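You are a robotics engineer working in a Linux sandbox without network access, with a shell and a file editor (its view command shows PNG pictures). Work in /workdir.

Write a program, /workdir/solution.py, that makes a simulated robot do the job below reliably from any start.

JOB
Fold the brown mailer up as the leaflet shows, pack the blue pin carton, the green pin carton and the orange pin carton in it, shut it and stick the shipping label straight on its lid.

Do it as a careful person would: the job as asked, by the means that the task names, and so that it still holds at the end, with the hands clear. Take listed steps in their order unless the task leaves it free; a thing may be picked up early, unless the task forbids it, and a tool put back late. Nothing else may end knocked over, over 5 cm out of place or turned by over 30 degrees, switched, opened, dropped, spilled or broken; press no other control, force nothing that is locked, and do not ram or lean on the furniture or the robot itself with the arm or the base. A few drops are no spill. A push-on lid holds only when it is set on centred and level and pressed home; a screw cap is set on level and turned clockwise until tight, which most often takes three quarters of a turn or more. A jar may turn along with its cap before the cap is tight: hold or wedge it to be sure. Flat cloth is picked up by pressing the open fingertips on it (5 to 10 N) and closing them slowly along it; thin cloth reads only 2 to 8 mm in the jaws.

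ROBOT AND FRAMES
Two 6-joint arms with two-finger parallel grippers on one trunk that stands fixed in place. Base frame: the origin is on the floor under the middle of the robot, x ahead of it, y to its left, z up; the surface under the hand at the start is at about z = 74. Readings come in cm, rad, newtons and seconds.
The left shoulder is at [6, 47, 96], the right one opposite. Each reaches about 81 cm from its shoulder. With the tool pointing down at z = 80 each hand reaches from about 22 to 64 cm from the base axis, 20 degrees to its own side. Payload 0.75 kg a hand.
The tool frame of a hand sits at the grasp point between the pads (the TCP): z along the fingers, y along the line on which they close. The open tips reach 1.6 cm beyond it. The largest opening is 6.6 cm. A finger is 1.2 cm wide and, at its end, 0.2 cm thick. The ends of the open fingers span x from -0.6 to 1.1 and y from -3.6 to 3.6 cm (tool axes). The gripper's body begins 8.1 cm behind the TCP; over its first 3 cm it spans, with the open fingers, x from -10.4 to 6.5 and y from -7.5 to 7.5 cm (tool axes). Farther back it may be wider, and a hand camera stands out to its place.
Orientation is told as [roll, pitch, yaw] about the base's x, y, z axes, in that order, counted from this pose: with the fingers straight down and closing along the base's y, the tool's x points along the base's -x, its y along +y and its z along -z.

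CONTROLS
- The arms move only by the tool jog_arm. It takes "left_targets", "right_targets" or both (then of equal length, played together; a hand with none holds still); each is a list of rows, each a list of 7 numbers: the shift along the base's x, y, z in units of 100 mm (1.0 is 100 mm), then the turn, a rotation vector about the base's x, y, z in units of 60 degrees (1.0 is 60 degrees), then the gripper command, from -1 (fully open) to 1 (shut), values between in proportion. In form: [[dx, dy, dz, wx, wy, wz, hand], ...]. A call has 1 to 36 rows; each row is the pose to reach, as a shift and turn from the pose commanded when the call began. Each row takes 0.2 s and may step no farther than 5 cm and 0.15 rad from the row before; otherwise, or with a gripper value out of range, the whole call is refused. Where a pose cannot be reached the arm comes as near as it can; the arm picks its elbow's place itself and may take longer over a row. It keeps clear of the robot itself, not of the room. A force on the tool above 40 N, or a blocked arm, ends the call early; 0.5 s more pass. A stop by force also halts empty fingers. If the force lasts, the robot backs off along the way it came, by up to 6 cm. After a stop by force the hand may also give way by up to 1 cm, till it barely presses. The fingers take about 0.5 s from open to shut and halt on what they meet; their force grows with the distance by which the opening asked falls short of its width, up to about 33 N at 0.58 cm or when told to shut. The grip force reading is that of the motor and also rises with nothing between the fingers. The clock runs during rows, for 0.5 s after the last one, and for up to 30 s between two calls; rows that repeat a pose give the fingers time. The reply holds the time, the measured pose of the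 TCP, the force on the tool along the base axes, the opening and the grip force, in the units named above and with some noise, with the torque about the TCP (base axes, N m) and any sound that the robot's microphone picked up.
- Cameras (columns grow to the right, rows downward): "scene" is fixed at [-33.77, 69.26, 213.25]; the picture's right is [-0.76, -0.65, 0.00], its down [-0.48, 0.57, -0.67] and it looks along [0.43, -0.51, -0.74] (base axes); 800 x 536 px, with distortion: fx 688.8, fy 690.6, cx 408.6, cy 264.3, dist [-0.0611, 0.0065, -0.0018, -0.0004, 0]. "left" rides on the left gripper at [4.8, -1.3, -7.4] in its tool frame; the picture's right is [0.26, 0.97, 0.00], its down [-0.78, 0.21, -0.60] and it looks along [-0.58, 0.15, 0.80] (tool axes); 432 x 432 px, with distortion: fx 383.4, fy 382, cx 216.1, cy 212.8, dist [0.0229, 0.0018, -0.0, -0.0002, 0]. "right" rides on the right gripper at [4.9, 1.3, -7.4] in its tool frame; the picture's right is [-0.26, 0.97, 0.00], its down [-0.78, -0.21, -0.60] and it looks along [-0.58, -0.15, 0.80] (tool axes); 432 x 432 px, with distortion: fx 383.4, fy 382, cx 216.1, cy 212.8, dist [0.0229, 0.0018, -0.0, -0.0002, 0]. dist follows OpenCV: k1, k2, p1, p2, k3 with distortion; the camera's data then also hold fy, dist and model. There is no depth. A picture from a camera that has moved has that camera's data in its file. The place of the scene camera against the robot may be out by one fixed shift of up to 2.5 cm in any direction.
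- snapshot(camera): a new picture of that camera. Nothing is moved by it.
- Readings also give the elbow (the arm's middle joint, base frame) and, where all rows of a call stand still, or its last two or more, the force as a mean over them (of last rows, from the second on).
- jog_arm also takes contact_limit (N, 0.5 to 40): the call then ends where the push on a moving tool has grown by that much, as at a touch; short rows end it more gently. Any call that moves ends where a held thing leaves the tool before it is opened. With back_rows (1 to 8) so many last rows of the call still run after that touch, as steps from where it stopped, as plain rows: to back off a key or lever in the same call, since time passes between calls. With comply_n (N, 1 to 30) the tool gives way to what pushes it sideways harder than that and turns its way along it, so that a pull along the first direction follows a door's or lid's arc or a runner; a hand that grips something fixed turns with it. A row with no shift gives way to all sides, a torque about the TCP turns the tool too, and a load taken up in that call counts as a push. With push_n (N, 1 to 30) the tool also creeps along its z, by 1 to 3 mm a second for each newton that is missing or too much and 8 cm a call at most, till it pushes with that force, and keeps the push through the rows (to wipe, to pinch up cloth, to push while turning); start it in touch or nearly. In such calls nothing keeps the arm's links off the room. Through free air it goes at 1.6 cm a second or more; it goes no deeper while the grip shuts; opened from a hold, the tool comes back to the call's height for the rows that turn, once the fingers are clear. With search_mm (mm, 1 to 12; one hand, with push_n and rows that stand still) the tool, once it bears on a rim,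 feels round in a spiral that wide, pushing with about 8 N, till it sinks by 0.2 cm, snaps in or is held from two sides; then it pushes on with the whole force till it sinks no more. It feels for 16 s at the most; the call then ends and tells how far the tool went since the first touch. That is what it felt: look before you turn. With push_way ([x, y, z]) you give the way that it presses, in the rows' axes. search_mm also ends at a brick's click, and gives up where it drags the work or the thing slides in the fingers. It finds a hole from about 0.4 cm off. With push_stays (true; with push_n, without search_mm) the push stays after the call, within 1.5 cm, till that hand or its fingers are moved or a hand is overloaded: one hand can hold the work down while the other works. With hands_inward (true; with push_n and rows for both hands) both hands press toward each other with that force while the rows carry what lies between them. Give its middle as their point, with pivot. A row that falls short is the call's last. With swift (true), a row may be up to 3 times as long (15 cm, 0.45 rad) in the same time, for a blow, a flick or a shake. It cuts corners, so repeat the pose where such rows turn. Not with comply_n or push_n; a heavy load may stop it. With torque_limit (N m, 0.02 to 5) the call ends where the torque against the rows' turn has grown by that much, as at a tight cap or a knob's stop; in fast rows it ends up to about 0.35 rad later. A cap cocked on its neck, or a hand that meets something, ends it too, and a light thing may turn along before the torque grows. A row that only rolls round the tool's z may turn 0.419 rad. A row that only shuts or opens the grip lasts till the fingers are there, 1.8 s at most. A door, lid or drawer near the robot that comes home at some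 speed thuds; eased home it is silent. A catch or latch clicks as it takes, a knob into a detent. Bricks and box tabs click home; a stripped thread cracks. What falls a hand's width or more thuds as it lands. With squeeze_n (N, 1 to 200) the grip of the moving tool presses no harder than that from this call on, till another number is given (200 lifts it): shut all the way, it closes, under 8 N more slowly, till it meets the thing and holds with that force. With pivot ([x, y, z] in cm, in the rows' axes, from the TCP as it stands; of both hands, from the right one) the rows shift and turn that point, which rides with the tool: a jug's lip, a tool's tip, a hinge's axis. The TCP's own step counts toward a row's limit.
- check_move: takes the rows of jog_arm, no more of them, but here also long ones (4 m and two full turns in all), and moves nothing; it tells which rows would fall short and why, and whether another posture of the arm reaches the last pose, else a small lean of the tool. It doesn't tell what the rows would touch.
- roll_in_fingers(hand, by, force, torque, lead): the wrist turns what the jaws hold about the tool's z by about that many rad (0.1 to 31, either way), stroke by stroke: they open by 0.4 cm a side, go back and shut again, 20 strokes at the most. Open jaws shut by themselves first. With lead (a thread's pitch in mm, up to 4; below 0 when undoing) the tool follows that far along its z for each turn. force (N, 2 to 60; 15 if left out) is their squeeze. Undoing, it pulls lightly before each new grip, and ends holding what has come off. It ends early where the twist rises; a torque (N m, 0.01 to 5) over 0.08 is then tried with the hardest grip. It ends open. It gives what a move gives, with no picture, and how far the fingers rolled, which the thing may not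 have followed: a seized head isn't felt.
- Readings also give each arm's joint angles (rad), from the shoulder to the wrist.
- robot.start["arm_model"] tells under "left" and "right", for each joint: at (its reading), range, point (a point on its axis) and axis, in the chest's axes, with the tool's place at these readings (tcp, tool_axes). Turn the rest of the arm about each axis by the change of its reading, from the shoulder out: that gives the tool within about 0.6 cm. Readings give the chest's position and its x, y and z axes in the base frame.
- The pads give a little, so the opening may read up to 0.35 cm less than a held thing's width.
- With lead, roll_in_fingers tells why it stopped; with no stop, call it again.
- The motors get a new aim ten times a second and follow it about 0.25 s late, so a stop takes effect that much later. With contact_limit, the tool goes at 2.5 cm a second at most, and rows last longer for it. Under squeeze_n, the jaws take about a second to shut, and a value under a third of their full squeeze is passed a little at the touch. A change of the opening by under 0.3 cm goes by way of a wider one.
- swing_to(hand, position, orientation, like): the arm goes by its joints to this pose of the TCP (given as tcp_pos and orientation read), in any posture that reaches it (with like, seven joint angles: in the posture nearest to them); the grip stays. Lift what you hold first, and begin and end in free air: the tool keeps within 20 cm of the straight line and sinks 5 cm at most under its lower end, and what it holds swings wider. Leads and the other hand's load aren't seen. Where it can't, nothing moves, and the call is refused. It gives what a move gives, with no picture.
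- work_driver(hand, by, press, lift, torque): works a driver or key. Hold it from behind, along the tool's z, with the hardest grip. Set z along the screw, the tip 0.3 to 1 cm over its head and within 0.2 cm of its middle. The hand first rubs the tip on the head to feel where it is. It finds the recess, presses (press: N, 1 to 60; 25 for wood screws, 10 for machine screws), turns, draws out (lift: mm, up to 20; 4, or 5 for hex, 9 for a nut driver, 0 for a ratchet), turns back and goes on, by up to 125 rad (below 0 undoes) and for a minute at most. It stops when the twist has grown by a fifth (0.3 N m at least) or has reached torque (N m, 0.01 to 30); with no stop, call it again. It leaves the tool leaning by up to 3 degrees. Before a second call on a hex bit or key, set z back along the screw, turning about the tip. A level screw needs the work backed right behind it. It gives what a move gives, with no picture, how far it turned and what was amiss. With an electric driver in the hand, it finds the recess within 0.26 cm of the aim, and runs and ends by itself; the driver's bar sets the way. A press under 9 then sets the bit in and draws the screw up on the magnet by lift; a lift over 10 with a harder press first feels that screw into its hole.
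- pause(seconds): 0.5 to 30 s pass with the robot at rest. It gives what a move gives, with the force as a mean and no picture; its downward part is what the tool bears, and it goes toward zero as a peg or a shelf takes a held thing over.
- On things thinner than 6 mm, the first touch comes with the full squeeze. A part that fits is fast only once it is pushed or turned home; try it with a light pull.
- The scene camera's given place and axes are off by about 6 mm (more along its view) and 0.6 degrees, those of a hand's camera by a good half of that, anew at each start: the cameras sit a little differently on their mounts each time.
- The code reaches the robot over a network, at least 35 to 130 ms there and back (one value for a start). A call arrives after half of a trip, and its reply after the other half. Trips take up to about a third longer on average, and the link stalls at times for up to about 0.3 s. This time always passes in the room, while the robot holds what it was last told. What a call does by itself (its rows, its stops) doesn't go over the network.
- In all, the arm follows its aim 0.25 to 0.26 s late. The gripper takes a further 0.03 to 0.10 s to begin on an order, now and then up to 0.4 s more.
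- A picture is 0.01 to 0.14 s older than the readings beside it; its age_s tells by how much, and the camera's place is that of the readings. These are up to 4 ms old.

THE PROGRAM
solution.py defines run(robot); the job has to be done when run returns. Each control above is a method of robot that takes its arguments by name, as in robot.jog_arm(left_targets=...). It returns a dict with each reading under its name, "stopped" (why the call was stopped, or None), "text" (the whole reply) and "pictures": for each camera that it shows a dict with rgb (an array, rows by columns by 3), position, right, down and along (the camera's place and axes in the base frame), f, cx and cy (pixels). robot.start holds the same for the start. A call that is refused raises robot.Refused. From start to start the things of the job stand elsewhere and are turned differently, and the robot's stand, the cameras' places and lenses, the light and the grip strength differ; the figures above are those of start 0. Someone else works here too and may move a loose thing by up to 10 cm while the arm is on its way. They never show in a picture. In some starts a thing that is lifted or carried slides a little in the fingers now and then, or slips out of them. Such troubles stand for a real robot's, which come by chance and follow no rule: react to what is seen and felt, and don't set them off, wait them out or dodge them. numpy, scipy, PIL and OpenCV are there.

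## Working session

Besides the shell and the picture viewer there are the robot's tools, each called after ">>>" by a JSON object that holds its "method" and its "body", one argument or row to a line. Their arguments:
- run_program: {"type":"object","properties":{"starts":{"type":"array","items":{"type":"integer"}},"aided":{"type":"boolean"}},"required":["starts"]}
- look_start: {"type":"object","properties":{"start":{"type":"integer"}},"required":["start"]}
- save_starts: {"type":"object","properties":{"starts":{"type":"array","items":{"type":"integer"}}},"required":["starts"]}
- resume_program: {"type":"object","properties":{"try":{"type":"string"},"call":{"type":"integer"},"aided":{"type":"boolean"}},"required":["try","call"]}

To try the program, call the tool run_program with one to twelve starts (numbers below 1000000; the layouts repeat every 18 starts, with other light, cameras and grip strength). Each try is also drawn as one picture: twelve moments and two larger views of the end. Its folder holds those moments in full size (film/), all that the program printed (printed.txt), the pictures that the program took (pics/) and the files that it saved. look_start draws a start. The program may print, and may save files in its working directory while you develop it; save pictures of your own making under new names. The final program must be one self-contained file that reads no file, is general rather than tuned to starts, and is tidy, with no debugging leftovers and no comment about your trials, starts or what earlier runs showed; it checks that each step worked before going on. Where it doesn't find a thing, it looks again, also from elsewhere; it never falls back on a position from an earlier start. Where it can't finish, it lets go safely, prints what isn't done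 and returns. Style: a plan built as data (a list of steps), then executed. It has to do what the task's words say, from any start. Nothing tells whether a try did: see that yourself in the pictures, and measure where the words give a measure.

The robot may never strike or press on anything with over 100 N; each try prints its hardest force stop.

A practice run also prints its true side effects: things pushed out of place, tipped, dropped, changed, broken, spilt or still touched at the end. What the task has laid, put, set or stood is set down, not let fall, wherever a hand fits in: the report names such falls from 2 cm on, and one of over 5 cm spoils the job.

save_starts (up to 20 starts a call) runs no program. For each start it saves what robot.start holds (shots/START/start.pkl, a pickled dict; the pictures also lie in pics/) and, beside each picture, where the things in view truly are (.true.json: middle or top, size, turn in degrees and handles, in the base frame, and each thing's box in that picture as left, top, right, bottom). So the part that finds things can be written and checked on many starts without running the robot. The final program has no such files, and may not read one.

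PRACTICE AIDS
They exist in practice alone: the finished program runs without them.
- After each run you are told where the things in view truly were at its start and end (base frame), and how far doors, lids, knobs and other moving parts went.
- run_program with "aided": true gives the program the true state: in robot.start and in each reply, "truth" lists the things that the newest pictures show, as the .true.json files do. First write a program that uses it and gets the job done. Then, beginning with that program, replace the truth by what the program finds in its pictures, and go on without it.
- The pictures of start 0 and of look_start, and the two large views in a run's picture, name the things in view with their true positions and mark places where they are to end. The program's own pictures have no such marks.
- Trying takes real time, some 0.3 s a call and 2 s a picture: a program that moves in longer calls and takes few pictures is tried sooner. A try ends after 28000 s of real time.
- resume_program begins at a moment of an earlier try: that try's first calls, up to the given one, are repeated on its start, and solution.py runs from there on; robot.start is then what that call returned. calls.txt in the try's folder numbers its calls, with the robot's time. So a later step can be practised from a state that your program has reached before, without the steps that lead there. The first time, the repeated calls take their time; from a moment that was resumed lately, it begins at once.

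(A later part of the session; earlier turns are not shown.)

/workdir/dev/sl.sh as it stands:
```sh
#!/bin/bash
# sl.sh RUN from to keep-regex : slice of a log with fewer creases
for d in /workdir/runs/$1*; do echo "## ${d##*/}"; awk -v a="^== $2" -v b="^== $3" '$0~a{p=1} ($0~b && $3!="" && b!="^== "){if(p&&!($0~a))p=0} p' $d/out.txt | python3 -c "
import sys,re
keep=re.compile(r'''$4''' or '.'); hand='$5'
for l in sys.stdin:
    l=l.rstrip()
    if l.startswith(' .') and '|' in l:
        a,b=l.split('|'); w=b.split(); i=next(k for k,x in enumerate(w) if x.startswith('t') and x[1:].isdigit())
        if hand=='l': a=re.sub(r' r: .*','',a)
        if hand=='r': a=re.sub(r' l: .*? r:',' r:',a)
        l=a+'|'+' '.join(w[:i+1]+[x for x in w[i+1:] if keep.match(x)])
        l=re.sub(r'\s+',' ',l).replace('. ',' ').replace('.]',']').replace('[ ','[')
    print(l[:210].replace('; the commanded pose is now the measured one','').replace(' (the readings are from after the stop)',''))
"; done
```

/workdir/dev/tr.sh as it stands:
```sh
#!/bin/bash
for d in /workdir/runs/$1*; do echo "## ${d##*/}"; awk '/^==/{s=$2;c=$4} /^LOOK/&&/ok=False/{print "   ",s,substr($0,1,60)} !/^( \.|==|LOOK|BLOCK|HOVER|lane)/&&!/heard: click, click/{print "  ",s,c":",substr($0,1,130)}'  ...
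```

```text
truly, parts that move: brown mailer right outer wall turns from 90 (shut) to 0 (open) degrees: -0 at the start, -0.5 to 90.4 on the way, 89.7 at the end; brown mailer right front ear turns from 90 (shut) to 0 (open) degrees: -0 at the start, -0 to 158.4 on the way, 89.9 at the end; brown mailer right wall top turns from 90 (shut) to 0 (open) degrees: 0 at the start, -3.3 to 93.4 on the way, 80.4 at the end; brown mailer front wall turns from 90 (shut) to 0 (open) degrees: -0 at the start, -0 to 102.1 on the way, 82.8 at the end; brown mailer right back ear turns from 90 (shut) to 0 (open) degrees: 0 at the start, -52.5 to 158 on the way, 89.5 at the end; brown mailer back wall turns from 90 (shut) to 0 (open) degrees: -0 at the start, -0 to 155.3 on the way, 90.9 at the end; brown mailer right inner wall turns from 90 (shut) to 0 (open) degrees: 0 at the start, 0 to 137.4 on the way, 99 at the end; brown mailer left lid wing turns from 90 (shut) to 0 (open) degrees: 0 at the start, -4.3 to 172 on the way, 93.3 at the end

start 19: the program ran to its end; ended at 396 s after 277 calls; force stops 0; side effects: none; picture: runs/091_start19/film.png
truly, at the start (base frame, cm): brown mailer middle [33.9, -4.5, 74.1], turned -116.0 degrees; blue pin carton middle [53.7, 19.5, 74.8], turned -32.0 degrees; brown mailer inside top [34.2, -4.7, 74.3], turned -116.0 degrees; green pin carton middle [44.9, 31.0, 74.8], turned -2.0 degrees; orange pin carton middle [33.7, 45.5, 74.8], turned -48.0 degrees; shipping label middle [36.4, -45.0, 81.5], turned -81.0 degrees; brown mailer left inner wall middle [43.8, 15.6, 74.1], turned to 0.0 degrees (shut 90.0, open 0.0); brown mailer left front ear middle [31.4, 11.2, 74.1], turned to -0.0 degrees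 (shut 90.0, open 0.0); brown mailer left wall top middle [42.1, 12.0, 74.1], turned to 0.0 degrees (shut 90.0, open 0.0); brown mailer back wall middle [42.2, -8.7, 74.1], turned to -0.0 degrees (shut 90.0, open 0.0); brown mailer left outer wall middle [40.3, 8.5, 74.1], turned to -0.0 degrees (shut 90.0, open 0.0); brown mailer front wall middle [25.5, -0.4, 74.1], turned to -0.0 degrees (shut 90.0, open 0.0); brown mailer right outer wall middle [27.4, -17.5, 74.1], turned to -0.0 degrees (shut 90.0, open 0.0); brown mailer right back ear middle [36.3, -20.2, 74.1], turned to 0.0 degrees (shut 90.0, open 0.0); brown mailer right front ear middle [19.9, -12.1, 74.1], turned to -0.0 degrees (shut 90.0, open 0.0); brown mailer right wall top middle [25.6, -21.1, 74.1], turned to 0.0 degrees (shut 90.0, open 0.0)
truly, at the end (base frame, cm): brown mailer middle [31.8, 6.0, 74.2], turned -91.0 degrees; blue pin carton middle [55.3, 44.7, 74.8], turned -29.0 degrees; brown mailer inside top [32.2, 6.0, 74.3], turned -91.0 degrees; green pin carton middle [49.1, 36.7, 74.8], turned 1.0 degrees; orange pin carton middle [33.7, 45.5, 74.8], turned -48.0 degrees; shipping label middle [36.4, -45.0, 81.5], turned -81.0 degrees; brown mailer left inner wall middle [32.3, 27.8, 76.3], turned to 32.6 degrees (shut 90.0, open 0.0); brown mailer left wall top middle [32.2, 24.5, 74.2], turned to 1.2 degrees (shut 90.0, open 0.0); brown mailer left outer wall middle [32.1, 20.5, 74.2], turned to 0.5 degrees (shut 90.0, open 0.0); brown mailer right inner wall middle [31.4, -16.3, 75.1], turned to 12.7 degrees (shut 90.0, open 0.0); brown mailer left front ear middle [22.9, 19.2, 74.2], turned to 0.2 degrees (shut 90.0, open 0.0); brown mailer right wall top middle [31.5, -12.4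, 74.2], turned to 1.1 degrees (shut 90.0, open 0.0); brown mailer left back ear middle [41.2, 18.9, 74.2], turned to 0.5 degrees (shut 90.0, open 0.0); brown mailer right outer wall middle [31.6, -8.5, 74.2], turned to 0.4 degrees (shut 90.0, open 0.0); label feeder middle [39.0, -44.6, 77.7], turned -81.0 degrees; brown mailer right front ear middle [22.4, -6.8, 74.2], turned to 0.7 degrees (shut 90.0, open 0.0)
truly, parts that move: brown mailer left inner wall turns from 90 (shut) to 0 (open) degrees: 0 at the start, 0 to 59.9 on the way, 32.6 at the end; brown mailer left front ear turns from 90 (shut) to 0 (open) degrees: -0 at the start, -0 to 0.3 on the way, 0.2 at the end; brown mailer left wall top turns from 90 (shut) to 0 (open) degrees: 0 at the start, -0.2 to 12.2 on the way, 1.2 at the end; brown mailer back wall turns from 90 (shut) to 0 (open) degrees: -0 at the start, -0 to -0 on the way, -0 at the end; brown mailer left outer wall turns from 90 (shut) to 0 (open) degrees: -0 at the start, -0 to 6.5 on the way, 0.5 at the end; brown mailer front wall turns from 90 (shut) to 0 (open) degrees: -0 at the start, -0 to -0 on the way, -0 at the end; brown mailer right outer wall turns from 90 (shut) to 0 (open) degrees: -0 at the start, -0 to 3.3 on the way, 0.4 at the end; brown mailer right back ear turns from 90 (shut) to 0 (open) degrees: 0 at the start, -0.1 to 0.8 on the way, 0.8 at the end

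start 25: the program ran to its end; ended at 528 s after 315 calls; force stops 0; side effects: none; picture: runs/091_start25/film.png
truly, at the start (base frame, cm): brown mailer middle [34.5, -1.0, 74.1], turned -88.0 degrees; blue pin carton middle [51.0, 28.6, 74.8], turned -180.0 degrees; brown mailer inside top [34.9, -1.0, 74.3], turned -88.0 degrees; green pin carton middle [52.8, 21.8, 74.8], turned -9.0 degrees; orange pin carton middle [55.2, 35.8, 74.8], turned -17.0 degrees; shipping label middle [43.1, -52.7, 81.5], turned -108.0 degrees; brown mailer right outer wall middle [35.1, -15.5, 74.1], turned to -0.0 degrees (shut 90.0, open 0.0); brown mailer right front ear middle [25.8, -14.4, 74.1], turned to -0.0 degrees (shut 90.0, open 0.0); brown mailer right wall top middle [35.2, -19.5, 74.1], turned to 0.0 degrees (shut 90.0, open 0.0); brown mailer front wall middle [25.2, -1.4, 74.1], turned to -0.0 degrees (shut 90.0, open 0.0); brown mailer right back ear middle [44.2, -13.7, 74.1], turned to 0.0 degrees (shut 90.0, open 0.0); brown mailer back wall middle [43.8, -0.7, 74.1], turned to -0.0 degrees (shut 90.0, open 0.0); brown mailer right inner wall middle [35.4, -23.4, 74.1], turned to 0.0 degrees (shut 90.0, open 0.0); brown mailer left inner wall middle [33.7, 21.4, 74.1], turned to 0.0 degrees (shut 90.0, open 0.0); brown mailer right lid wing middle [53.4, -12.7, 74.1], turned to 0.0 degrees (shut 90.0, open 0.0); brown mailer left wall top middle [33.8, 17.5, 74.1], turned to 0.0 degrees (shut 90.0, open 0.0)
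truly, at the end (base frame, cm): brown mailer middle [39.0, 2.2, 74.1], turned -93.0 degrees; blue pin carton middle [38.1, 2.3, 75.1], turned 87.0 degrees; green pin carton middle [38.1, 2.5, 78.3], turned -93.0 degrees; orange pin carton middle [38.2, 2.1, 76.7], turned -93.0 degrees; shipping label middle [43.1, -52.7, 81.5], turned -108.0 degrees; brown mailer left wall top middle [39.5, 12.7, 81.5], turned to 79.8 degrees (shut 90.0, open 0.0); brown mailer left lid wing middle [45.5, 14.3, 86.9], turned to -1.4 degrees (shut 90.0, open 0.0); brown mailer left front ear middle [36.1, 12.8, 77.8], turned to 89.5 degrees (shut 90.0, open 0.0); brown mailer right lid wing middle [44.3, -10.5, 86.9], turned to -1.4 degrees (shut 90.0, open 0.0); brown mailer left outer wall middle [39.5, 13.0, 77.8], turned to 89.7 degrees (shut 90.0, open 0.0); brown mailer left inner wall middle [39.5, 12.3, 78.0], turned to 99.6 degrees (shut 90.0, open 0.0); brown mailer right wall top middle [38.5, -8.3, 81.5], turned to 79.6 degrees (shut 90.0, open 0.0); brown mailer right front ear middle [35.1, -8.2, 77.8], turned to 89.5 degrees (shut 90.0, open 0.0); brown mailer right outer wall middle [38.5, -8.7, 77.8], turned to 89.7 degrees (shut 90.0, open 0.0); brown mailer tuck flap middle [42.0, 2.0, 94.3], turned to 56.0 degrees (shut 90.0, open 0.0); brown mailer right inner wall middle [38.5, -8.0, 78.0], turned to 99.7 degrees (shut 90.0, open 0.0)
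truly, parts that move: brown mailer right outer wall turns from 90 (shut) to 0 (open) degrees: -0 at the start, -1.7 to 90.4 on the way, 89.7 at the end; brown mailer right front ear turns from 90 (shut) to 0 (open) degrees: -0 at the start, -0 to 157.6 on the way, 89.5 at the end; brown mailer right wall top turns from 90 (shut) to 0 (open) degrees: 0 at the start, -4 to 92.8 on the way, 79.6 at the end; brown mailer front wall turns from 90 (shut) to 0 (open) degrees: -0 at the start, -0.7 to 102.5 on the way, 85.8 at the end; brown mailer right back ear turns from 90 (shut) to 0 (open) degrees: 0 at the start, -62.4 to 156.5 on the way, 89.5 at the end; brown mailer back wall turns from 90 (shut) to 0 (open) degrees: -0 at the start, -0 to 158.5 on the way, 88.6 at the end; brown mailer right inner wall turns from 90 (shut) to 0 (open) degrees: 0 at the start, 0 to 136.3 on the way, 99.7 at the end; brown mailer left inner wall turns from 90 (shut) to 0 (open) degrees: 0 at the start, 0 to 136 on the way, 99.6 at the end

start 28: the program ran to its end; ended at 419 s after 324 calls; force stops 0; side effects: none; picture: runs/091_start28/film.png
truly, at the start (base frame, cm): brown mailer middle [34.1, -7.0, 74.1], turned -72.0 degrees; blue pin carton middle [54.7, 21.0, 74.8], turned -43.0 degrees; brown mailer inside top [34.4, -6.8, 74.3], turned -72.0 degrees; green pin carton middle [33.3, 28.4, 74.8], turned 25.0 degrees; orange pin carton middle [40.0, 44.4, 74.8], turned 114.0 degrees; shipping label middle [35.7, -43.1, 81.5], turned -113.0 degrees; brown mailer front wall middle [25.2, -9.8, 74.1], turned to -0.0 degrees (shut 90.0, open 0.0); brown mailer left front ear middle [21.4, 2.6, 74.1], turned to -0.0 degrees (shut 90.0, open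 0.0); brown mailer right front ear middle [29.3, -22.2, 74.1], turned to -0.0 degrees (shut 90.0, open 0.0); brown mailer left outer wall middle [29.6, 6.8, 74.1], turned to -0.0 degrees (shut 90.0, open 0.0); brown mailer back wall middle [42.9, -4.1, 74.1], turned to -0.0 degrees (shut 90.0, open 0.0); brown mailer right outer wall middle [38.5, -20.8, 74.1], turned to -0.0 degrees (shut 90.0, open 0.0); brown mailer left inner wall middle [27.2, 14.4, 74.1], turned to 0.0 degrees (shut 90.0, open 0.0); brown mailer left wall top middle [28.4, 10.6, 74.1], turned to 0.0 degrees (shut 90.0, open 0.0); brown mailer left back ear middle [38.8, 8.2, 74.1], turned to 0.0 degrees (shut 90.0, open 0.0); brown mailer right wall top middle [39.7, -24.6, 74.1], turned to 0.0 degrees (shut 90.0, open 0.0)
truly, at the end (base frame, cm): brown mailer middle [32.5, 5.9, 74.2], turned -91.0 degrees; blue pin carton middle [54.6, 37.5, 74.8], turned -30.0 degrees; brown mailer inside top [32.9, 5.9, 74.3], turned -91.0 degrees; green pin carton middle [30.3, 35.8, 74.8], turned 0.0 degrees; orange pin carton middle [40.0, 44.4, 74.8], turned 114.0 degrees; shipping label middle [35.7, -43.1, 81.5], turned -113.0 degrees; brown mailer left inner wall middle [33.0, 27.6, 76.4], turned to 34.6 degrees (shut 90.0, open 0.0); brown mailer left wall top middle [32.9, 24.4, 74.2], turned to 1.6 degrees (shut 90.0, open 0.0); brown mailer left outer wall middle [32.8, 20.4, 74.2], turned to 0.6 degrees (shut 90.0, open 0.0); brown mailer right inner wall middle [31.9, -16.4, 74.8], turned to 7.3 degrees (shut 90.0, open 0.0); brown mailer left front ear middle [23.7, 19.2, 74.2], turned to 0.1 degrees (shut 90.0, open 0.0); brown mailer right wall top middle [32.0, -12.5, 74.2], turned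 to 0.9 degrees (shut 90.0, open 0.0); brown mailer left back ear middle [42.0, 18.7, 74.2], turned to 0.2 degrees (shut 90.0, open 0.0); brown mailer right outer wall middle [32.1, -8.6, 74.2], turned to 0.4 degrees (shut 90.0, open 0.0); label feeder middle [38.0, -44.1, 77.7], turned -113.0 degrees; brown mailer right front ear middle [23.0, -6.8, 74.2], turned to 0.7 degrees (shut 90.0, open 0.0)
truly, parts that move: brown mailer front wall turns from 90 (shut) to 0 (open) degrees: -0 at the start, -0 to -0 on the way, -0 at the end; brown mailer left front ear turns from 90 (shut) to 0 (open) degrees: -0 at the start, -0 to 0.2 on the way, 0.1 at the end; brown mailer right front ear turns from 90 (shut) to 0 (open) degrees: -0 at the start, -0 to 0.7 on the way, 0.7 at the end; brown mailer left outer wall turns from 90 (shut) to 0 (open) degrees: -0 at the start, -0 to 6.4 on the way, 0.6 at the end; brown mailer back wall turns from 90 (shut) to 0 (open) degrees: -0 at the start, -0 to -0 on the way, -0 at the end; brown mailer right outer wall turns from 90 (shut) to 0 (open) degrees: -0 at the start, -0 to 3.9 on the way, 0.4 at the end; brown mailer left inner wall turns from 90 (shut) to 0 (open) degrees: 0 at the start, 0 to 67.8 on the way, 34.6 at the end; brown mailer left wall top turns from 90 (shut) to 0 (open) degrees: 0 at the start, 0 to 14.4 on the way, 1.6 at the end

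start 31: the program ran to its end; ended at 603 s after 333 calls; force stops 0; side effects: none; picture: runs/091_start31/film.png
truly, at the start (base frame, cm): brown mailer middle [28.1, 8.6, 74.1], turned -82.0 degrees; blue pin carton middle [50.4, 32.8, 74.8], turned -150.0 degrees; brown mailer inside top [28.4, 8.7, 74.3], turned -82.0 degrees; green pin carton middle [27.0, 43.8, 74.8], turned 9.0 degrees; orange pin carton middle [49.8, 48.2, 74.8], turned -15.0 degrees; shipping label middle [32.5, -36.3, 81.5], turned -60.0 degrees; brown mailer right outer wall middle [30.1, -5.7, 74.1], turned to -0.0 degrees (shut 90.0, open 0.0); brown mailer right front ear middle [20.8, -5.6, 74.1], turned to -0.0 degrees (shut 90.0, open 0.0); brown mailer right wall top middle [30.7, -9.7, 74.1], turned to 0.0 degrees (shut 90.0, open 0.0); brown mailer right back ear middle [39.0, -3.0, 74.1], turned to 0.0 degrees (shut 90.0, open 0.0); brown mailer front wall middle [18.9, 7.3, 74.1], turned to -0.0 degrees (shut 90.0, open 0.0); brown mailer back wall middle [37.3, 9.9, 74.1], turned to -0.0 degrees (shut 90.0, open 0.0); brown mailer right inner wall middle [31.2, -13.6, 74.1], turned to 0.0 degrees (shut 90.0, open 0.0); brown mailer right lid wing middle [48.0, -1.1, 74.1], turned to 0.0 degrees (shut 90.0, open 0.0); brown mailer lid middle [46.3, 11.2, 74.1], turned to -0.0 degrees (shut 90.0, open 0.0); brown mailer left inner wall middle [24.9, 30.8, 74.1], turned to 0.0 degrees (shut 90.0, open 0.0)
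truly, at the end (base frame, cm): shipping label middle [39.8, 1.4, 81.4], turned -90.0 degrees; label feeder middle [34.8, -35.0, 77.7], turned -60.0 degrees; brown mailer left wall top middle [39.5, 12.5, 81.5], turned to 79.0 degrees (shut 90.0, open 0.0); brown mailer left front ear middle [35.9, 12.5, 78.0], turned to 89.8 degrees (shut 90.0, open 0.0); brown mailer right wall top middle [39.1, -8.6, 81.5], turned to 78.3 degrees (shut 90.0, open 0.0); brown mailer left outer wall middle [39.5, 12.8, 77.8], turned to 89.7 degrees (shut 90.0, open 0.0); brown mailer left inner wall middle [39.5, 12.1, 78.0], turned to 100.4 degrees (shut 90.0, open 0.0); brown mailer left lid wing middle [39.7, 11.4, 78.5], turned to 94.0 degrees (shut 90.0, open 0.0); brown mailer right front ear middle [35.5, -8.5, 78.0], turned to 89.7 degrees (shut 90.0, open 0.0); brown mailer right outer wall middle [39.1, -8.9, 77.8], turned to 89.7 degrees (shut 90.0, open 0.0); brown mailer right inner wall middle [39.1, -8.2, 78.0], turned to 101.0 degrees (shut 90.0, open 0.0); brown mailer lid middle [39.3, 1.9, 81.2], turned to 91.4 degrees (shut 90.0, open 0.0); brown mailer front wall middle [33.2, 2.1, 77.7], turned to 82.7 degrees (shut 90.0, open 0.0); brown mailer tuck flap middle [33.9, 2.1, 77.7], turned to 88.0 degrees (shut 90.0, open 0.0); brown mailer back wall middle [44.9, 1.8, 77.8], turned to 91.0 degrees (shut 90.0, open 0.0)
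truly, parts that move: brown mailer right outer wall turns from 90 (shut) to 0 (open) degrees: -0 at the start, -1.2 to 90.4 on the way, 89.7 at the end; brown mailer right front ear turns from 90 (shut) to 0 (open) degrees: -0 at the start, -0 to 155.4 on the way, 89.7 at the end; brown mailer right wall top turns from 90 (shut) to 0 (open) degrees: 0 at the start, -3.3 to 90.7 on the way, 78.3 at the end; brown mailer right back ear turns from 90 (shut) to 0 (open) degrees: 0 at the start, -38.5 to 160.1 on the way, 89.5 at the end; brown mailer front wall turns from 90 (shut) to 0 (open) degrees: -0 at the start, -0.4 to 100.9 on the way, 82.7 at the end; brown mailer back wall turns from 90 (shut) to 0 (open) degrees: -0 at the start, -0 to 151.5 on the way, 91 at the end; brown mailer right inner wall turns from 90 (shut) to 0 (open) degrees: 0 at the start, 0 to 135.7 on the way, 101 at the end; brown mailer right lid wing turns from 90 (shut) to 0 (open) degrees: 0 at the start, -1.4 to 172 on the way, 93.2 at the end

start 32: the program ran to its end; ended at 626 s after 343 calls; force stops 0; side effects: none; picture: runs/091_start32/film.png
truly, at the start (base frame, cm): brown mailer middle [31.5, -7.7, 74.1], turned -93.0 degrees; blue pin carton middle [52.9, 21.5, 74.8], turned 41.0 degrees; brown mailer inside top [31.9, -7.7, 74.3], turned -93.0 degrees; green pin carton middle [35.3, 27.9, 74.8], turned 5.0 degrees; orange pin carton middle [33.8, 42.5, 74.8], turned -49.0 degrees; shipping label middle [54.0, -44.8, 81.5], turned -108.0 degrees; brown mailer left inner wall middle [32.6, 14.7, 74.1], turned to 0.0 degrees (shut 90.0, open 0.0); brown mailer back wall middle [40.8, -8.1, 74.1], turned to -0.0 degrees (shut 90.0, open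 0.0); brown mailer right outer wall middle [30.7, -22.1, 74.1], turned to -0.0 degrees (shut 90.0, open 0.0); brown mailer left wall top middle [32.4, 10.8, 74.1], turned to 0.0 degrees (shut 90.0, open 0.0); brown mailer right back ear middle [39.9, -21.1, 74.1], turned to 0.0 degrees (shut 90.0, open 0.0); brown mailer front wall middle [22.2, -7.2, 74.1], turned to -0.0 degrees (shut 90.0, open 0.0); brown mailer right front ear middle [21.6, -20.2, 74.1], turned to -0.0 degrees (shut 90.0, open 0.0); brown mailer left back ear middle [41.3, 4.9, 74.1], turned to 0.0 degrees (shut 90.0, open 0.0); brown mailer right wall top middle [30.5, -26.1, 74.1], turned to 0.0 degrees (shut 90.0, open 0.0); brown mailer lid middle [49.9, -8.6, 74.1], turned to -0.0 degrees (shut 90.0, open 0.0)
truly, at the end (base frame, cm): shipping label middle [39.0, 2.4, 81.4], turned -91.0 degrees; brown mailer left wall top middle [39.3, 13.0, 81.5], turned to 80.0 degrees (shut 90.0, open 0.0); brown mailer left front ear middle [35.7, 13.0, 78.0], turned to 89.9 degrees (shut 90.0, open 0.0); brown mailer left outer wall middle [39.3, 13.3, 77.8], turned to 89.7 degrees (shut 90.0, open 0.0); brown mailer left inner wall middle [39.3, 12.6, 78.0], turned to 99.4 degrees (shut 90.0, open 0.0); brown mailer left lid wing middle [39.5, 11.9, 78.5], turned to 94.0 degrees (shut 90.0, open 0.0); brown mailer right wall top middle [38.6, -8.1, 81.5], turned to 79.8 degrees (shut 90.0, open 0.0); brown mailer right front ear middle [35.0, -7.9, 78.0], turned to 89.9 degrees (shut 90.0, open 0.0); brown mailer right outer wall middle [38.6, -8.4, 77.8], turned to 89.7 degrees (shut 90.0, open 0.0); brown mailer right inner wall middle [38.6, -7.7, 78.0], turned to 99.5 degrees (shut 90.0,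 open 0.0); brown mailer lid middle [39.0, 2.4, 81.2], turned to 91.8 degrees (shut 90.0, open 0.0); brown mailer front wall middle [32.8, 2.6, 77.7], turned to 82.8 degrees (shut 90.0, open 0.0); brown mailer tuck flap middle [33.6, 2.6, 77.7], turned to 87.7 degrees (shut 90.0, open 0.0); brown mailer back wall middle [44.6, 2.3, 77.8], turned to 90.6 degrees (shut 90.0, open 0.0); label feeder middle [56.5, -45.6, 77.7], turned -108.0 degrees
truly, parts that move: brown mailer left inner wall turns from 90 (shut) to 0 (open) degrees: 0 at the start, 0 to 138.6 on the way, 99.4 at the end; brown mailer back wall turns from 90 (shut) to 0 (open) degrees: -0 at the start, -0 to 155.6 on the way, 90.6 at the end; brown mailer right outer wall turns from 90 (shut) to 0 (open) degrees: -0 at the start, -0.3 to 90.4 on the way, 89.7 at the end; brown mailer left wall top turns from 90 (shut) to 0 (open) degrees: 0 at the start, -3.5 to 92 on the way, 80 at the end; brown mailer right back ear turns from 90 (shut) to 0 (open) degrees: 0 at the start, -53.5 to 157.8 on the way, 89.5 at the end; brown mailer front wall turns from 90 (shut) to 0 (open) degrees: -0 at the start, -0 to 102 on the way, 82.8 at the end; brown mailer right front ear turns from 90 (shut) to 0 (open) degrees: -0 at the start, -0 to 157.9 on the way, 89.9 at the end; brown mailer left back ear turns from 90 (shut) to 0 (open) degrees: 0 at the start, -53.5 to 164.7 on the way, 89.5 at the end

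start 33: the program ran to its end; ended at 617 s after 343 calls; force stops 0; side effects: none; picture: runs/091_start33/film.png
truly, at the start (base frame, cm): brown mailer middle [35.0, -14.2, 74.1], turned -119.0 degrees; blue pin carton middle [50.6, 16.9, 74.8], turned -21.0 degrees; brown mailer inside top [35.4, -14.4, 74.3], turned -119.0 degrees; green pin carton middle [37.8, 30.5, 74.8], turned -2.0 degrees; orange pin carton middle [42.0, 37.0, 74.8], turned -170.0 degrees; shipping label middle [37.1, -48.0, 81.5], turned -118.0 degrees; brown mailer left front ear middle [33.4, 1.7, 74.1], turned to -0.0 degrees (shut 90.0, open 0.0); brown mailer left inner wall middle [45.9, 5.4, 74.1], turned to 0.0 degrees (shut 90.0, open 0.0); brown mailer left wall top middle [44.0, 2.0, 74.1], turned to 0.0 degrees (shut 90.0, open 0.0); brown mailer left outer wall middle [42.1, -1.5, 74.1], turned to -0.0 degrees (shut 90.0, open 0.0); brown mailer front wall middle [26.9, -9.7, 74.1], turned to -0.0 degrees (shut 90.0, open 0.0); brown mailer back wall middle [43.1, -18.7, 74.1], turned to -0.0 degrees (shut 90.0, open 0.0); brown mailer right outer wall middle [27.9, -26.8, 74.1], turned to -0.0 degrees (shut 90.0, open 0.0); brown mailer right front ear middle [20.7, -21.1, 74.1], turned to -0.0 degrees (shut 90.0, open 0.0); brown mailer right back ear middle [36.7, -30.0, 74.1], turned to 0.0 degrees (shut 90.0, open 0.0); brown mailer right wall top middle [26.0, -30.3, 74.1], turned to 0.0 degrees (shut 90.0, open 0.0)
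truly, at the end (base frame, cm): shipping label middle [38.6, 2.2, 81.4], turned -91.0 degrees; brown mailer left wall top middle [38.9, 12.9, 81.5], turned to 79.9 degrees (shut 90.0, open 0.0); brown mailer left front ear middle [35.4, 13.0, 77.9], turned to 89.9 degrees (shut 90.0, open 0.0); brown mailer left outer wall middle [39.0, 13.2, 77.8], turned to 89.7 degrees (shut 90.0, open 0.0); brown mailer right wall top middle [38.0, -8.1, 81.5], turned to 79.8 degrees (shut 90.0, open 0.0); brown mailer left inner wall middle [38.9, 12.5, 78.0], turned to 99.5 degrees (shut 90.0, open 0.0); brown mailer left lid wing middle [39.1, 11.9, 78.5], turned to 94.1 degrees (shut 90.0, open 0.0); brown mailer right front ear middle [34.5, -8.0, 77.9], turned to 89.9 degrees (shut 90.0, open 0.0); brown mailer right outer wall middle [38.0, -8.5, 77.8], turned to 89.7 degrees (shut 90.0, open 0.0); brown mailer right inner wall middle [38.0, -7.8, 78.0], turned to 99.5 degrees (shut 90.0, open 0.0); brown mailer lid middle [38.6, 2.4, 81.2], turned to 91.8 degrees (shut 90.0, open 0.0); brown mailer front wall middle [32.4, 2.6, 77.7], turned to 82.8 degrees (shut 90.0, open 0.0); brown mailer tuck flap middle [33.1, 2.6, 77.7], turned to 87.7 degrees (shut 90.0, open 0.0); label feeder middle [39.4, -49.3, 77.7], turned -118.0 degrees; brown mailer back wall middle [44.1, 2.1, 77.8], turned to 90.6 degrees (shut 90.0, open 0.0)
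truly, parts that move: brown mailer left front ear turns from 90 (shut) to 0 (open) degrees: -0 at the start, -0 to 155.4 on the way, 89.9 at the end; brown mailer left inner wall turns from 90 (shut) to 0 (open) degrees: 0 at the start, -0.1 to 137.4 on the way, 99.5 at the end; brown mailer left wall top turns from 90 (shut) to 0 (open) degrees: 0 at the start, -3.7 to 91 on the way, 79.9 at the end; brown mailer left outer wall turns from 90 (shut) to 0 (open) degrees: -0 at the start, -0.9 to 90.4 on the way, 89.7 at the end; brown mailer front wall turns from 90 (shut) to 0 (open) degrees: -0 at the start, -0.2 to 102.2 on the way, 82.8 at the end; brown mailer back wall turns from 90 (shut) to 0 (open) degrees: -0 at the start, -0 to 158.8 on the way, 90.6 at the end; brown mailer right outer wall turns from 90 (shut) to 0 (open) degrees: -0 at the start, -2.2 to 90.4 on the way, 89.7 at the end; brown mailer right front ear turns from 90 (shut) to 0 (open) degrees: -0 at the start, -0 to 157.5 on the way, 89.9 at the end

start 34: the program ran to its end; ended at 611 s after 342 calls; force stops 0; side effects: none; picture: runs/091_start34/film.png
truly, at the start (base frame, cm): brown mailer middle [32.1, -2.0, 74.1], turned -96.0 degrees; blue pin carton middle [48.9, 25.5, 74.8], turned -17.0 degrees; brown mailer inside top [32.5, -2.0, 74.3], turned -96.0 degrees; green pin carton middle [46.5, 33.0, 74.8], turned 6.0 degrees; orange pin carton middle [60.3, 40.0, 74.8], turned 111.0 degrees; shipping label middle [48.9, -43.1, 81.5], turned -59.0 degrees; brown mailer right back ear middle [39.8, -15.9, 74.1], turned to 0.0 degrees (shut 90.0, open 0.0); brown mailer right lid wing middle [49.1, -16.3, 74.1], turned to 0.0 degrees (shut 90.0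, open 0.0); brown mailer right outer wall middle [30.6, -16.4, 74.1], turned to -0.0 degrees (shut 90.0, open 0.0); brown mailer back wall middle [41.4, -3.0, 74.1], turned to -0.0 degrees (shut 90.0, open 0.0); brown mailer left inner wall middle [34.5, 20.3, 74.1], turned to 0.0 degrees (shut 90.0, open 0.0); brown mailer right wall top middle [30.1, -20.4, 74.1], turned to 0.0 degrees (shut 90.0, open 0.0); brown mailer left wall top middle [34.1, 16.4, 74.1], turned to 0.0 degrees (shut 90.0, open 0.0); brown mailer lid middle [50.5, -4.0, 74.1], turned to -0.0 degrees (shut 90.0, open 0.0); brown mailer left outer wall middle [33.7, 12.4, 74.1], turned to -0.0 degrees (shut 90.0, open 0.0); brown mailer right inner wall middle [29.7, -24.3, 74.1], turned to 0.0 degrees (shut 90.0, open 0.0)
truly, at the end (base frame, cm): shipping label middle [39.0, 2.5, 81.4], turned -89.0 degrees; brown mailer left wall top middle [38.8, 13.1, 81.5], turned to 80.6 degrees (shut 90.0, open 0.0); brown mailer left front ear middle [35.2, 13.1, 77.9], turned to 89.9 degrees (shut 90.0, open 0.0); brown mailer left outer wall middle [38.8, 13.4, 77.8], turned to 89.7 degrees (shut 90.0, open 0.0); brown mailer right wall top middle [38.4, -7.9, 81.5], turned to 80.6 degrees (shut 90.0, open 0.0); brown mailer left inner wall middle [38.8, 12.7, 78.0], turned to 98.7 degrees (shut 90.0, open 0.0); brown mailer left lid wing middle [39.0, 12.1, 78.5], turned to 94.2 degrees (shut 90.0, open 0.0); brown mailer right front ear middle [34.9, -7.8, 77.9], turned to 89.9 degrees (shut 90.0, open 0.0); brown mailer right outer wall middle [38.4, -8.3, 77.8], turned to 89.7 degrees (shut 90.0, open 0.0); brown mailer right inner wall middle [38.4, -7.6, 78.0], turned to 98.8 degrees (shut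 90.0, open 0.0); brown mailer lid middle [38.7, 2.6, 81.2], turned to 91.6 degrees (shut 90.0, open 0.0); brown mailer front wall middle [32.5, 2.7, 77.7], turned to 82.8 degrees (shut 90.0, open 0.0); brown mailer tuck flap middle [33.2, 2.7, 77.7], turned to 87.8 degrees (shut 90.0, open 0.0); label feeder middle [51.1, -41.8, 77.7], turned -59.0 degrees; brown mailer back wall middle [44.2, 2.5, 77.8], turned to 90.8 degrees (shut 90.0, open 0.0)
truly, parts that move: brown mailer right back ear turns from 90 (shut) to 0 (open) degrees: 0 at the start, -59.1 to 159.6 on the way, 89.5 at the end; brown mailer right lid wing turns from 90 (shut) to 0 (open) degrees: 0 at the start, -1.3 to 172 on the way, 94 at the end; brown mailer right outer wall turns from 90 (shut) to 0 (open) degrees: -0 at the start, -1.6 to 90.4 on the way, 89.7 at the end; brown mailer back wall turns from 90 (shut) to 0 (open) degrees: -0 at the start, -0 to 157.4 on the way, 90.8 at the end; brown mailer left inner wall turns from 90 (shut) to 0 (open) degrees: 0 at the start, 0 to 135.6 on the way, 98.7 at the end; brown mailer right wall top turns from 90 (shut) to 0 (open) degrees: 0 at the start, -3.9 to 93.5 on the way, 80.6 at the end; brown mailer left wall top turns from 90 (shut) to 0 (open) degrees: 0 at the start, -3.6 to 93.2 on the way, 80.6 at the end; brown mailer lid turns from 90 (shut) to 0 (open) degrees: -0 at the start, -10.4 to 91.6 on the way, 91.6 at the end

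start 38: the program ran to its end; ended at 407 s after 312 calls; force stops 0; side effects: none; picture: runs/091_start38/film.png
truly, at the start (base frame, cm): brown mailer middle [32.5, 13.6, 74.1], turned -110.0 degrees; blue pin carton middle [45.3, 55.8, 74.8], turned 16.0 degrees; brown mailer inside top [32.9, 13.4, 74.3], turned -110.0 degrees; green pin carton middle [51.7, 34.1, 74.8], turned -104.0 degrees; orange pin carton middle [26.7, 43.2, 74.8], turned 39.0 degrees; shipping label middle [49.5, -32.1, 81.5], turned -67.0 degrees; brown mailer right outer wall middle [27.5, 0.0, 74.1], turned to -0.0 degrees (shut 90.0, open 0.0); brown mailer right wall top middle [26.2, -3.8, 74.1], turned to 0.0 degrees (shut 90.0, open 0.0); brown mailer right back ear middle [36.6, -1.8, 74.1], turned to 0.0 degrees (shut 90.0, open 0.0); brown mailer right front ear middle [19.4, 4.5, 74.1], turned to -0.0 degrees (shut 90.0, open 0.0); brown mailer right inner wall middle [24.8, -7.5, 74.1], turned to 0.0 degrees (shut 90.0, open 0.0); brown mailer front wall middle [23.8, 16.8, 74.1], turned to -0.0 degrees (shut 90.0, open 0.0); brown mailer back wall middle [41.3, 10.4, 74.1], turned to -0.0 degrees (shut 90.0, open 0.0); brown mailer left inner wall middle [40.2, 34.6, 74.1], turned to 0.0 degrees (shut 90.0, open 0.0); brown mailer left wall top middle [38.8, 30.9, 74.1], turned to 0.0 degrees (shut 90.0, open 0.0); brown mailer right lid wing middle [45.5, -4.4, 74.1], turned to 0.0 degrees (shut 90.0, open 0.0)
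truly, at the end (base frame, cm): brown mailer middle [32.3, 13.4, 74.2], turned -92.0 degrees; blue pin carton middle [45.3, 55.8, 74.8], turned 16.0 degrees; brown mailer inside top [32.7, 13.4, 74.3], turned -92.0 degrees; green pin carton middle [52.6, 45.9, 74.8], turned 179.0 degrees; orange pin carton middle [26.7, 51.8, 74.8], turned 30.0 degrees; shipping label middle [49.5, -32.1, 81.5], turned -67.0 degrees; brown mailer left outer wall middle [32.8, 27.9, 74.2], turned to 0.6 degrees (shut 90.0, open 0.0); brown mailer left inner wall middle [33.0, 35.0, 76.4], turned to 35.0 degrees (shut 90.0, open 0.0); brown mailer left front ear middle [23.6, 26.7, 74.2], turned to 0.1 degrees (shut 90.0, open 0.0); brown mailer left wall top middle [32.9, 31.8, 74.2], turned to 1.3 degrees (shut 90.0, open 0.0); brown mailer left back ear middle [41.9, 26.1, 74.2], turned to 0.1 degrees (shut 90.0, open 0.0); brown mailer front wall middle [23.0, 13.7, 74.2], turned to 0.1 degrees (shut 90.0, open 0.0); brown mailer right inner wall middle [31.5, -9.0, 74.5], turned to 5.9 degrees (shut 90.0, open 0.0); brown mailer back wall middle [41.6, 13.1, 74.2], turned to -0.0 degrees (shut 90.0, open 0.0); label feeder middle [51.9, -31.0, 77.7], turned -67.0 degrees; brown mailer right wall top middle [31.7, -5.1, 74.2], turned to -0.3 degrees (shut 90.0, open 0.0)
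truly, parts that move: brown mailer right outer wall turns from 90 (shut) to 0 (open) degrees: -0 at the start, -0 to 7.6 on the way, 0 at the end; brown mailer right wall top turns from 90 (shut) to 0 (open) degrees: 0 at the start, -1.6 to 13.4 on the way, -0.3 at the end; brown mailer right back ear turns from 90 (shut) to 0 (open) degrees: 0 at the start, -0.1 to 1.2 on the way, 1.1 at the end; brown mailer right front ear turns from 90 (shut) to 0 (open) degrees: -0 at the start, -0 to 1.4 on the way, 1 at the end; brown mailer right inner wall turns from 90 (shut) to 0 (open) degrees: 0 at the start, 0 to 22 on the way, 5.9 at the end; brown mailer front wall turns from 90 (shut) to 0 (open) degrees: -0 at the start, -0 to 0.1 on the way, 0.1 at the end; brown mailer back wall turns from 90 (shut) to 0 (open) degrees: -0 at the start, -0 to -0 on the way, -0 at the end; brown mailer left inner wall turns from 90 (shut) to 0 (open) degrees: 0 at the start, 0 to 64 on the way, 35 at the end

start 41: the program ran to its end; ended at 724 s after 431 calls; force stops 1, the hardest at 44 N; side effects: none; picture: runs/091_start41/film.png
truly, at the start (base frame, cm): brown mailer middle [30.0, -4.6, 74.1], turned -74.0 degrees; blue pin carton middle [40.6, 30.5, 74.8], turned -8.0 degrees; brown mailer inside top [30.4, -4.5, 74.3], turned -74.0 degrees; green pin carton middle [33.8, 37.0, 74.8], turned 3.0 degrees; orange pin carton middle [42.5, 49.4, 74.8], turned -54.0 degrees; shipping label middle [45.7, -34.4, 81.5], turned -85.0 degrees; brown mailer front wall middle [21.1, -7.1, 74.1], turned to -0.0 degrees (shut 90.0, open 0.0); brown mailer back wall middle [39.0, -2.1, 74.1], turned to -0.0 degrees (shut 90.0, open 0.0); brown mailer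 right outer wall middle [33.9, -18.6, 74.1], turned to -0.0 degrees (shut 90.0, open 0.0); brown mailer right front ear middle [24.7, -19.6, 74.1], turned to -0.0 degrees (shut 90.0, open 0.0); brown mailer left outer wall middle [26.1, 9.4, 74.1], turned to -0.0 degrees (shut 90.0, open 0.0); brown mailer right back ear middle [42.3, -14.7, 74.1], turned to 0.0 degrees (shut 90.0, open 0.0); brown mailer left back ear middle [35.3, 10.4, 74.1], turned to 0.0 degrees (shut 90.0, open 0.0); brown mailer right wall top middle [35.0, -22.4, 74.1], turned to 0.0 degrees (shut 90.0, open 0.0); brown mailer left wall top middle [25.0, 13.2, 74.1], turned to 0.0 degrees (shut 90.0, open 0.0); brown mailer left lid wing middle [44.4, 12.3, 74.1], turned to 0.0 degrees (shut 90.0, open 0.0)
truly, at the end (base frame, cm): shipping label middle [44.9, -3.0, 81.4], turned -98.0 degrees; brown mailer left wall top middle [45.6, 7.4, 81.5], turned to 79.6 degrees (shut 90.0, open 0.0); brown mailer left outer wall middle [45.6, 7.7, 77.8], turned to 89.7 degrees (shut 90.0, open 0.0); brown mailer left inner wall middle [45.5, 7.0, 78.0], turned to 99.7 degrees (shut 90.0, open 0.0); brown mailer left lid wing middle [46.7, 6.2, 78.5], turned to 94.4 degrees (shut 90.0, open 0.0); brown mailer left back ear middle [49.1, 6.8, 78.0], turned to 89.8 degrees (shut 90.0, open 0.0); brown mailer front wall middle [38.1, -2.1, 77.8], turned to 87.2 degrees (shut 90.0, open 0.0); brown mailer tuck flap middle [39.1, -2.2, 77.7], turned to 79.0 degrees (shut 90.0, open 0.0); brown mailer lid middle [45.0, -3.2, 81.2], turned to 99.8 degrees (shut 90.0, open 0.0); brown mailer right wall top middle [42.2, -13.4, 81.5], turned to 79.6 degrees (shut 90.0, open 0.0); brown mailer right front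 ear middle [39.0, -12.8, 77.8], turned to 89.5 degrees (shut 90.0, open 0.0); brown mailer right outer wall middle [42.2, -13.7, 77.8], turned to 89.7 degrees (shut 90.0, open 0.0); brown mailer right inner wall middle [42.3, -13.0, 78.0], turned to 99.7 degrees (shut 90.0, open 0.0); label feeder middle [48.3, -34.2, 77.7], turned -85.0 degrees; brown mailer back wall middle [49.9, -4.0, 77.8], turned to 82.6 degrees (shut 90.0, open 0.0); leaflet middle [72.8, 2.4, 87.3], turned -87.0 degrees
truly, parts that move: brown mailer front wall turns from 90 (shut) to 0 (open) degrees: -0 at the start, -0 to 101.9 on the way, 87.2 at the end; brown mailer back wall turns from 90 (shut) to 0 (open) degrees: -0 at the start, -0 to 155.2 on the way, 82.6 at the end; brown mailer right outer wall turns from 90 (shut) to 0 (open) degrees: -0 at the start, -0.5 to 90.4 on the way, 89.7 at the end; brown mailer right front ear turns from 90 (shut) to 0 (open) degrees: -0 at the start, -0 to 156.6 on the way, 89.5 at the end; brown mailer left outer wall turns from 90 (shut) to 0 (open) degrees: -0 at the start, -0.1 to 90.4 on the way, 89.7 at the end; brown mailer right back ear turns from 90 (shut) to 0 (open) degrees: 0 at the start, -52.6 to 158.2 on the way, 89.5 at the end; brown mailer left back ear turns from 90 (shut) to 0 (open) degrees: 0 at the start, -52.6 to 163.2 on the way, 89.8 at the end; brown mailer right wall top turns from 90 (shut) to 0 (open) degrees: 0 at the start, -3.6 to 89.9 on the way, 79.6 at the end
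```

```bash
cd /workdir/dev; ./tr.sh 091 | cut -c1-130 | grep -v "held thing left" | uniq
```

```text
## 091_start19
   make_room 27: make room: the carton is not in the hand
   squeeze_flaps 69: squeeze flaps: the right flap has not come up
   squeeze_flaps+ 106: squeeze flaps: the right flap has not come up
   squeeze_flaps++ 124: squeeze flaps: the right flap has not come up
   squeeze_flaps+++ 155: squeeze flaps: the right flap has not come up
   squeeze_flaps++++ 185: squeeze flaps: the right flap has not come up
   squeeze_flaps+++++ 216: squeeze flaps: the right flap has not come up
   squeeze_flaps++++++ 233: squeeze flaps: the right flap has not come up
   squeeze_flaps+++++++ 265: squeeze flaps: the right flap has not come up
   squeeze_flaps+++++++ 265: GAVE UP
## 091_start22
   pack_carton3 297: pack carton: the blue carton is out of reach
   pack_carton3+ 306: pack carton: the blue carton is out of reach
   pack_carton3++ 315: pack carton: the blue carton is out of reach
   pack_carton3+++ 324: pack carton: the blue carton is out of reach
   pack_carton3+++ 324: GAVE UP
## 091_start25
   fold_tuck 274: fold tuck: the tuck crease stands at 2 degrees
   fold_tuck+ 290: fold tuck: the left hand has missed the card
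   fold_tuck++ 299: fold tuck: the left hand has missed the card
   fold_tuck+++ 308: fold tuck: the left hand has missed the card
   fold_tuck+++ 308: GAVE UP
## 091_start28
   make_room 27: make room: the carton is not in the hand
   squeeze_flaps 85: squeeze flaps: the right flap has not come up
   squeeze_flaps+ 109: squeeze flaps: the right flap has not come up
   squeeze_flaps++ 146: squeeze flaps: the right flap has not come up
   squeeze_flaps+++ 175: squeeze flaps: the right flap has not come up
   squeeze_flaps++++ 210: squeeze flaps: the right flap has not come up
   squeeze_flaps+++++ 240: squeeze flaps: the right flap has not come up
   squeeze_flaps++++++ 277: squeeze flaps: the right flap has not come up
   squeeze_flaps+++++++ 307: squeeze flaps: the right flap has not come up
   squeeze_flaps+++++++ 307: GAVE UP
## 091_start30
   squeeze_flaps 66: squeeze flaps: the right flap has not come up
   squeeze_flaps+ 88: squeeze flaps: the right flap has not come up
   squeeze_flaps++ 105: squeeze flaps: the right flap has not come up
   squeeze_flaps+++ 137: squeeze flaps: the right flap has not come up
   squeeze_flaps++++ 154: squeeze flaps: the right flap has not come up
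   squeeze_flaps+++++ 171: squeeze flaps: the right flap has not come up
   squeeze_flaps++++++ 204: squeeze flaps: the right flap has not come up
   squeeze_flaps+++++++ 233: squeeze flaps: the right flap has not come up
   squeeze_flaps+++++++ 233: GAVE UP
## 091_start31
## 091_start32
## 091_start33
## 091_start34
## 091_start35
    fold_wings LOOK 26 [293] lr ok=False flaw=0.068 m=423 sh=0.91 e[ 0.5  -
## 091_start38
   squeeze_flaps 61: squeeze flaps: the right flap has not come up
   squeeze_flaps+ 100: squeeze flaps: the right flap has not come up
   squeeze_flaps++ 124: squeeze flaps: the right flap has not come up
   squeeze_flaps+++ 161: squeeze flaps: the right flap has not come up
   squeeze_flaps++++ 191: squeeze flaps: the right flap has not come up
   squeeze_flaps+++++ 228: squeeze flaps: the right flap has not come up
   squeeze_flaps++++++ 265: squeeze flaps: the right flap has not come up
   squeeze_flaps+++++++ 300: squeeze flaps: the right flap has not come up
   squeeze_flaps+++++++ 300: GAVE UP
## 091_start41
   pack_carton 237: pack carton: the carton is not in the hand
    fold_wings LOOK 27 [313] lr ok=False flaw=0.134 m=442 sh=0.89 e[-0.59  
    fold_wings LOOK 28 [316] lrlr ok=False flaw=0.098 m=920 sh=0.86 e[-0.62
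   shut_lid 316: shut lid: the mailer does not look shut
   shut_lid+ 331:    ! 333 ['left hand out of reach, approached as far as the arm can: row 22 (row 22: joint 6 at its end (1 is at
   shut_lid+ 331:    ! 336 ['left hand out of reach, approached as far as the arm can: row 1 (row 1: joint 6 at its end (1 is at t
    shut_lid+ LOOK 32 [338] lr ok=False flaw=0.136 m=22 sh=0.59 e[-0.48  0
    shut_lid+ LOOK 33 [341] lrlr ok=False flaw=0.110 m=36 sh=0.63 e[-0.52 
   shut_lid+ 331: shut lid: the mailer does not look shut
   shut_lid+ 331:    ! 342 ['left hand out of reach, approached as far as the arm can: row 5 (row 5: joint 6 at its end (1 is at t
   shut_lid+ 331:    ! 343 ['left hand out of reach, approached as far as the arm can: row 3 (row 3: joint 6 at its end (1 is at t
   shut_lid++ 346:    ! 348 ['left hand out of reach, approached as far as the arm can: row 17 (row 17: joint 6 at its end (1 is a
   shut_lid++ 346:    ! 349 ['stopped in row 10 (left hand): the force on the tool passed its limit at 44 N (the readings are from
   shut_lid++ 346: shut lid: the arms were stopped: stopped in row 10 (left hand): the force on the tool passed its limit at 44 N 
   shut_lid+++ 354:    ! 356 ['left hand out of reach, approached as far as the arm can: row 21 (row 21: joint 6 at its end (1 is 
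   shut_lid+++ 354:    ! 359 ['left hand out of reach, approached as far as the arm can: row 1 (row 1: joint 6 at its end (1 is at
    shut_lid+++ LOOK 37 [361] lr ok=False flaw=0.117 m=106 sh=0.83 e[-0.58  
    shut_lid+++ LOOK 38 [364] lrlr ok=False flaw=0.089 m=158 sh=0.83 e[-0.56
   take_label 364: take label: the label was not found
   take_label 364:    ! 385 ['left hand out of reach, approached as far as the arm can: row 5 (row 5: joint 6 at its end (1 is at 
   take_label 364:    ! 386 ['left hand out of reach, approached as far as the arm can: row 4 (row 4: joint 6 at its end (1 is at 
    take_label LOOK 40 [389] lr ok=False flaw=0.064 m=311 sh=0.82 e[-0.7   
   stick_label 422:    ! 423 ['left hand out of reach, approached as far as the arm can: row 8 (row 8: joint 2 at its end (1 is at
   stick_label 422:    ! 424 ['left hand out of reach, approached as far as the arm can: row 32 (row 32: joint 2 at its end (1 is 
   stick_label 422:    ! 425 ['left hand out of reach, approached as far as the arm can: row 4 (row 4: joint 2 at its end (1 is at
   stick_label 422:    ! 426 ['left hand out of reach, approached as far as the arm can: row 1 (row 1: joint 2 at its end (1 is at
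   stick_label 422:    ! 429 ['left hand out of reach, approached as far as the arm can: row 1 (row 1: the arm is stretched; short
    stick_label LOOK 46 [430] l ok=False flaw=0.440 m=18 sh=0.39 e[0.25 1.79
```

```bash
cd /workdir/dev; ./sl.sh 091_start38 'squeeze_flaps call' 'place_blank\+\+' '[LR][oti]' | grep -v touch_down | cut -c1-170 | head -34
```

```text
## 091_start38
== squeeze_flaps call 61 t 71.2
 .[62] squeeze_flaps:340 l: e[-0.2 0.1 -0.5] F[0 -1 1] w6.57 r: e[-0.1 0.2 0 ] F[-0 0 0] w6.6 |[32.3 12 ] y-2 t0
 .[70] squeeze_flaps:343 l: e[0.1 0.3 -0.1] F[-2 13 5] w6.6 r: e[-0.2 0.1 -0 ] F[3 -6 2] w6.6 |[32.3 12.2] y-2 t0
 .[71] squeeze_flaps:347 l: e[-0 0 -0] F[0 12 22] w6.6 r: e[0 -0 -0] F[-1 -13 22] w6.6 |[32.3 12.2] y-2 t0
 .[72] squeeze_flaps:349 l: e[-0 0.1 -0.2] F[-0 18 1] w6.6 r: e[-0.2 -0.3 -0.8] F[0 -18 -2] w6.6 |[32.3 12.1] y-2 t0 Lt=5 Li=6 Rt=3 Ri=3
 .[74] squeeze_flaps:355 l: e[-0.5 -1.4 -0.1] F[-1 3 1] w6.6 r: e[-0.8 0.3 -1 ] F[-3 -8 2] w6.6 |[32.1 13.6] y-3 t0 Lt=13 Li=63 Rt=13 Ri=22
 .[75] squeeze_flaps:358 l: e[0 0.1 -0.1] F[-0 -1 -3] w6.57 r: e[0.1 0.2 -0.3] F[1 1 -1] w6.6 |[32.4 8.9] y-1 t0 Li=28 Ri=4
LOOK 2 [78] lr ok=True flaw=0.010 m=357 sh=0.93 e[-0.31  0.17] y0.4
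squeeze flaps: the right flap has not come up
 .[79] recover:928 l: e[0.1 0 0 ] F[2 0 1] w6.57 r: e[-0.1 0 0 ] F[-0 1 1] w6.6 |[32.4 8.9] y-1 t0 Li=28 Ri=4
 .[80] recover:929 l: e[-0.1 0.1 0.1] F[0 0 -1] w6.57 r: e[-0.1 0 -0.3] F[0 1 -2] w6.6 |[32.4 8.9] y-1 t0 Li=28 Ri=4
LOOK 3 [83] lr ok=True flaw=0.007 m=379 sh=0.94 e[-0.31  0.18] y0.4awk: warning: escape sequence `\+' treated as plain `+'
```

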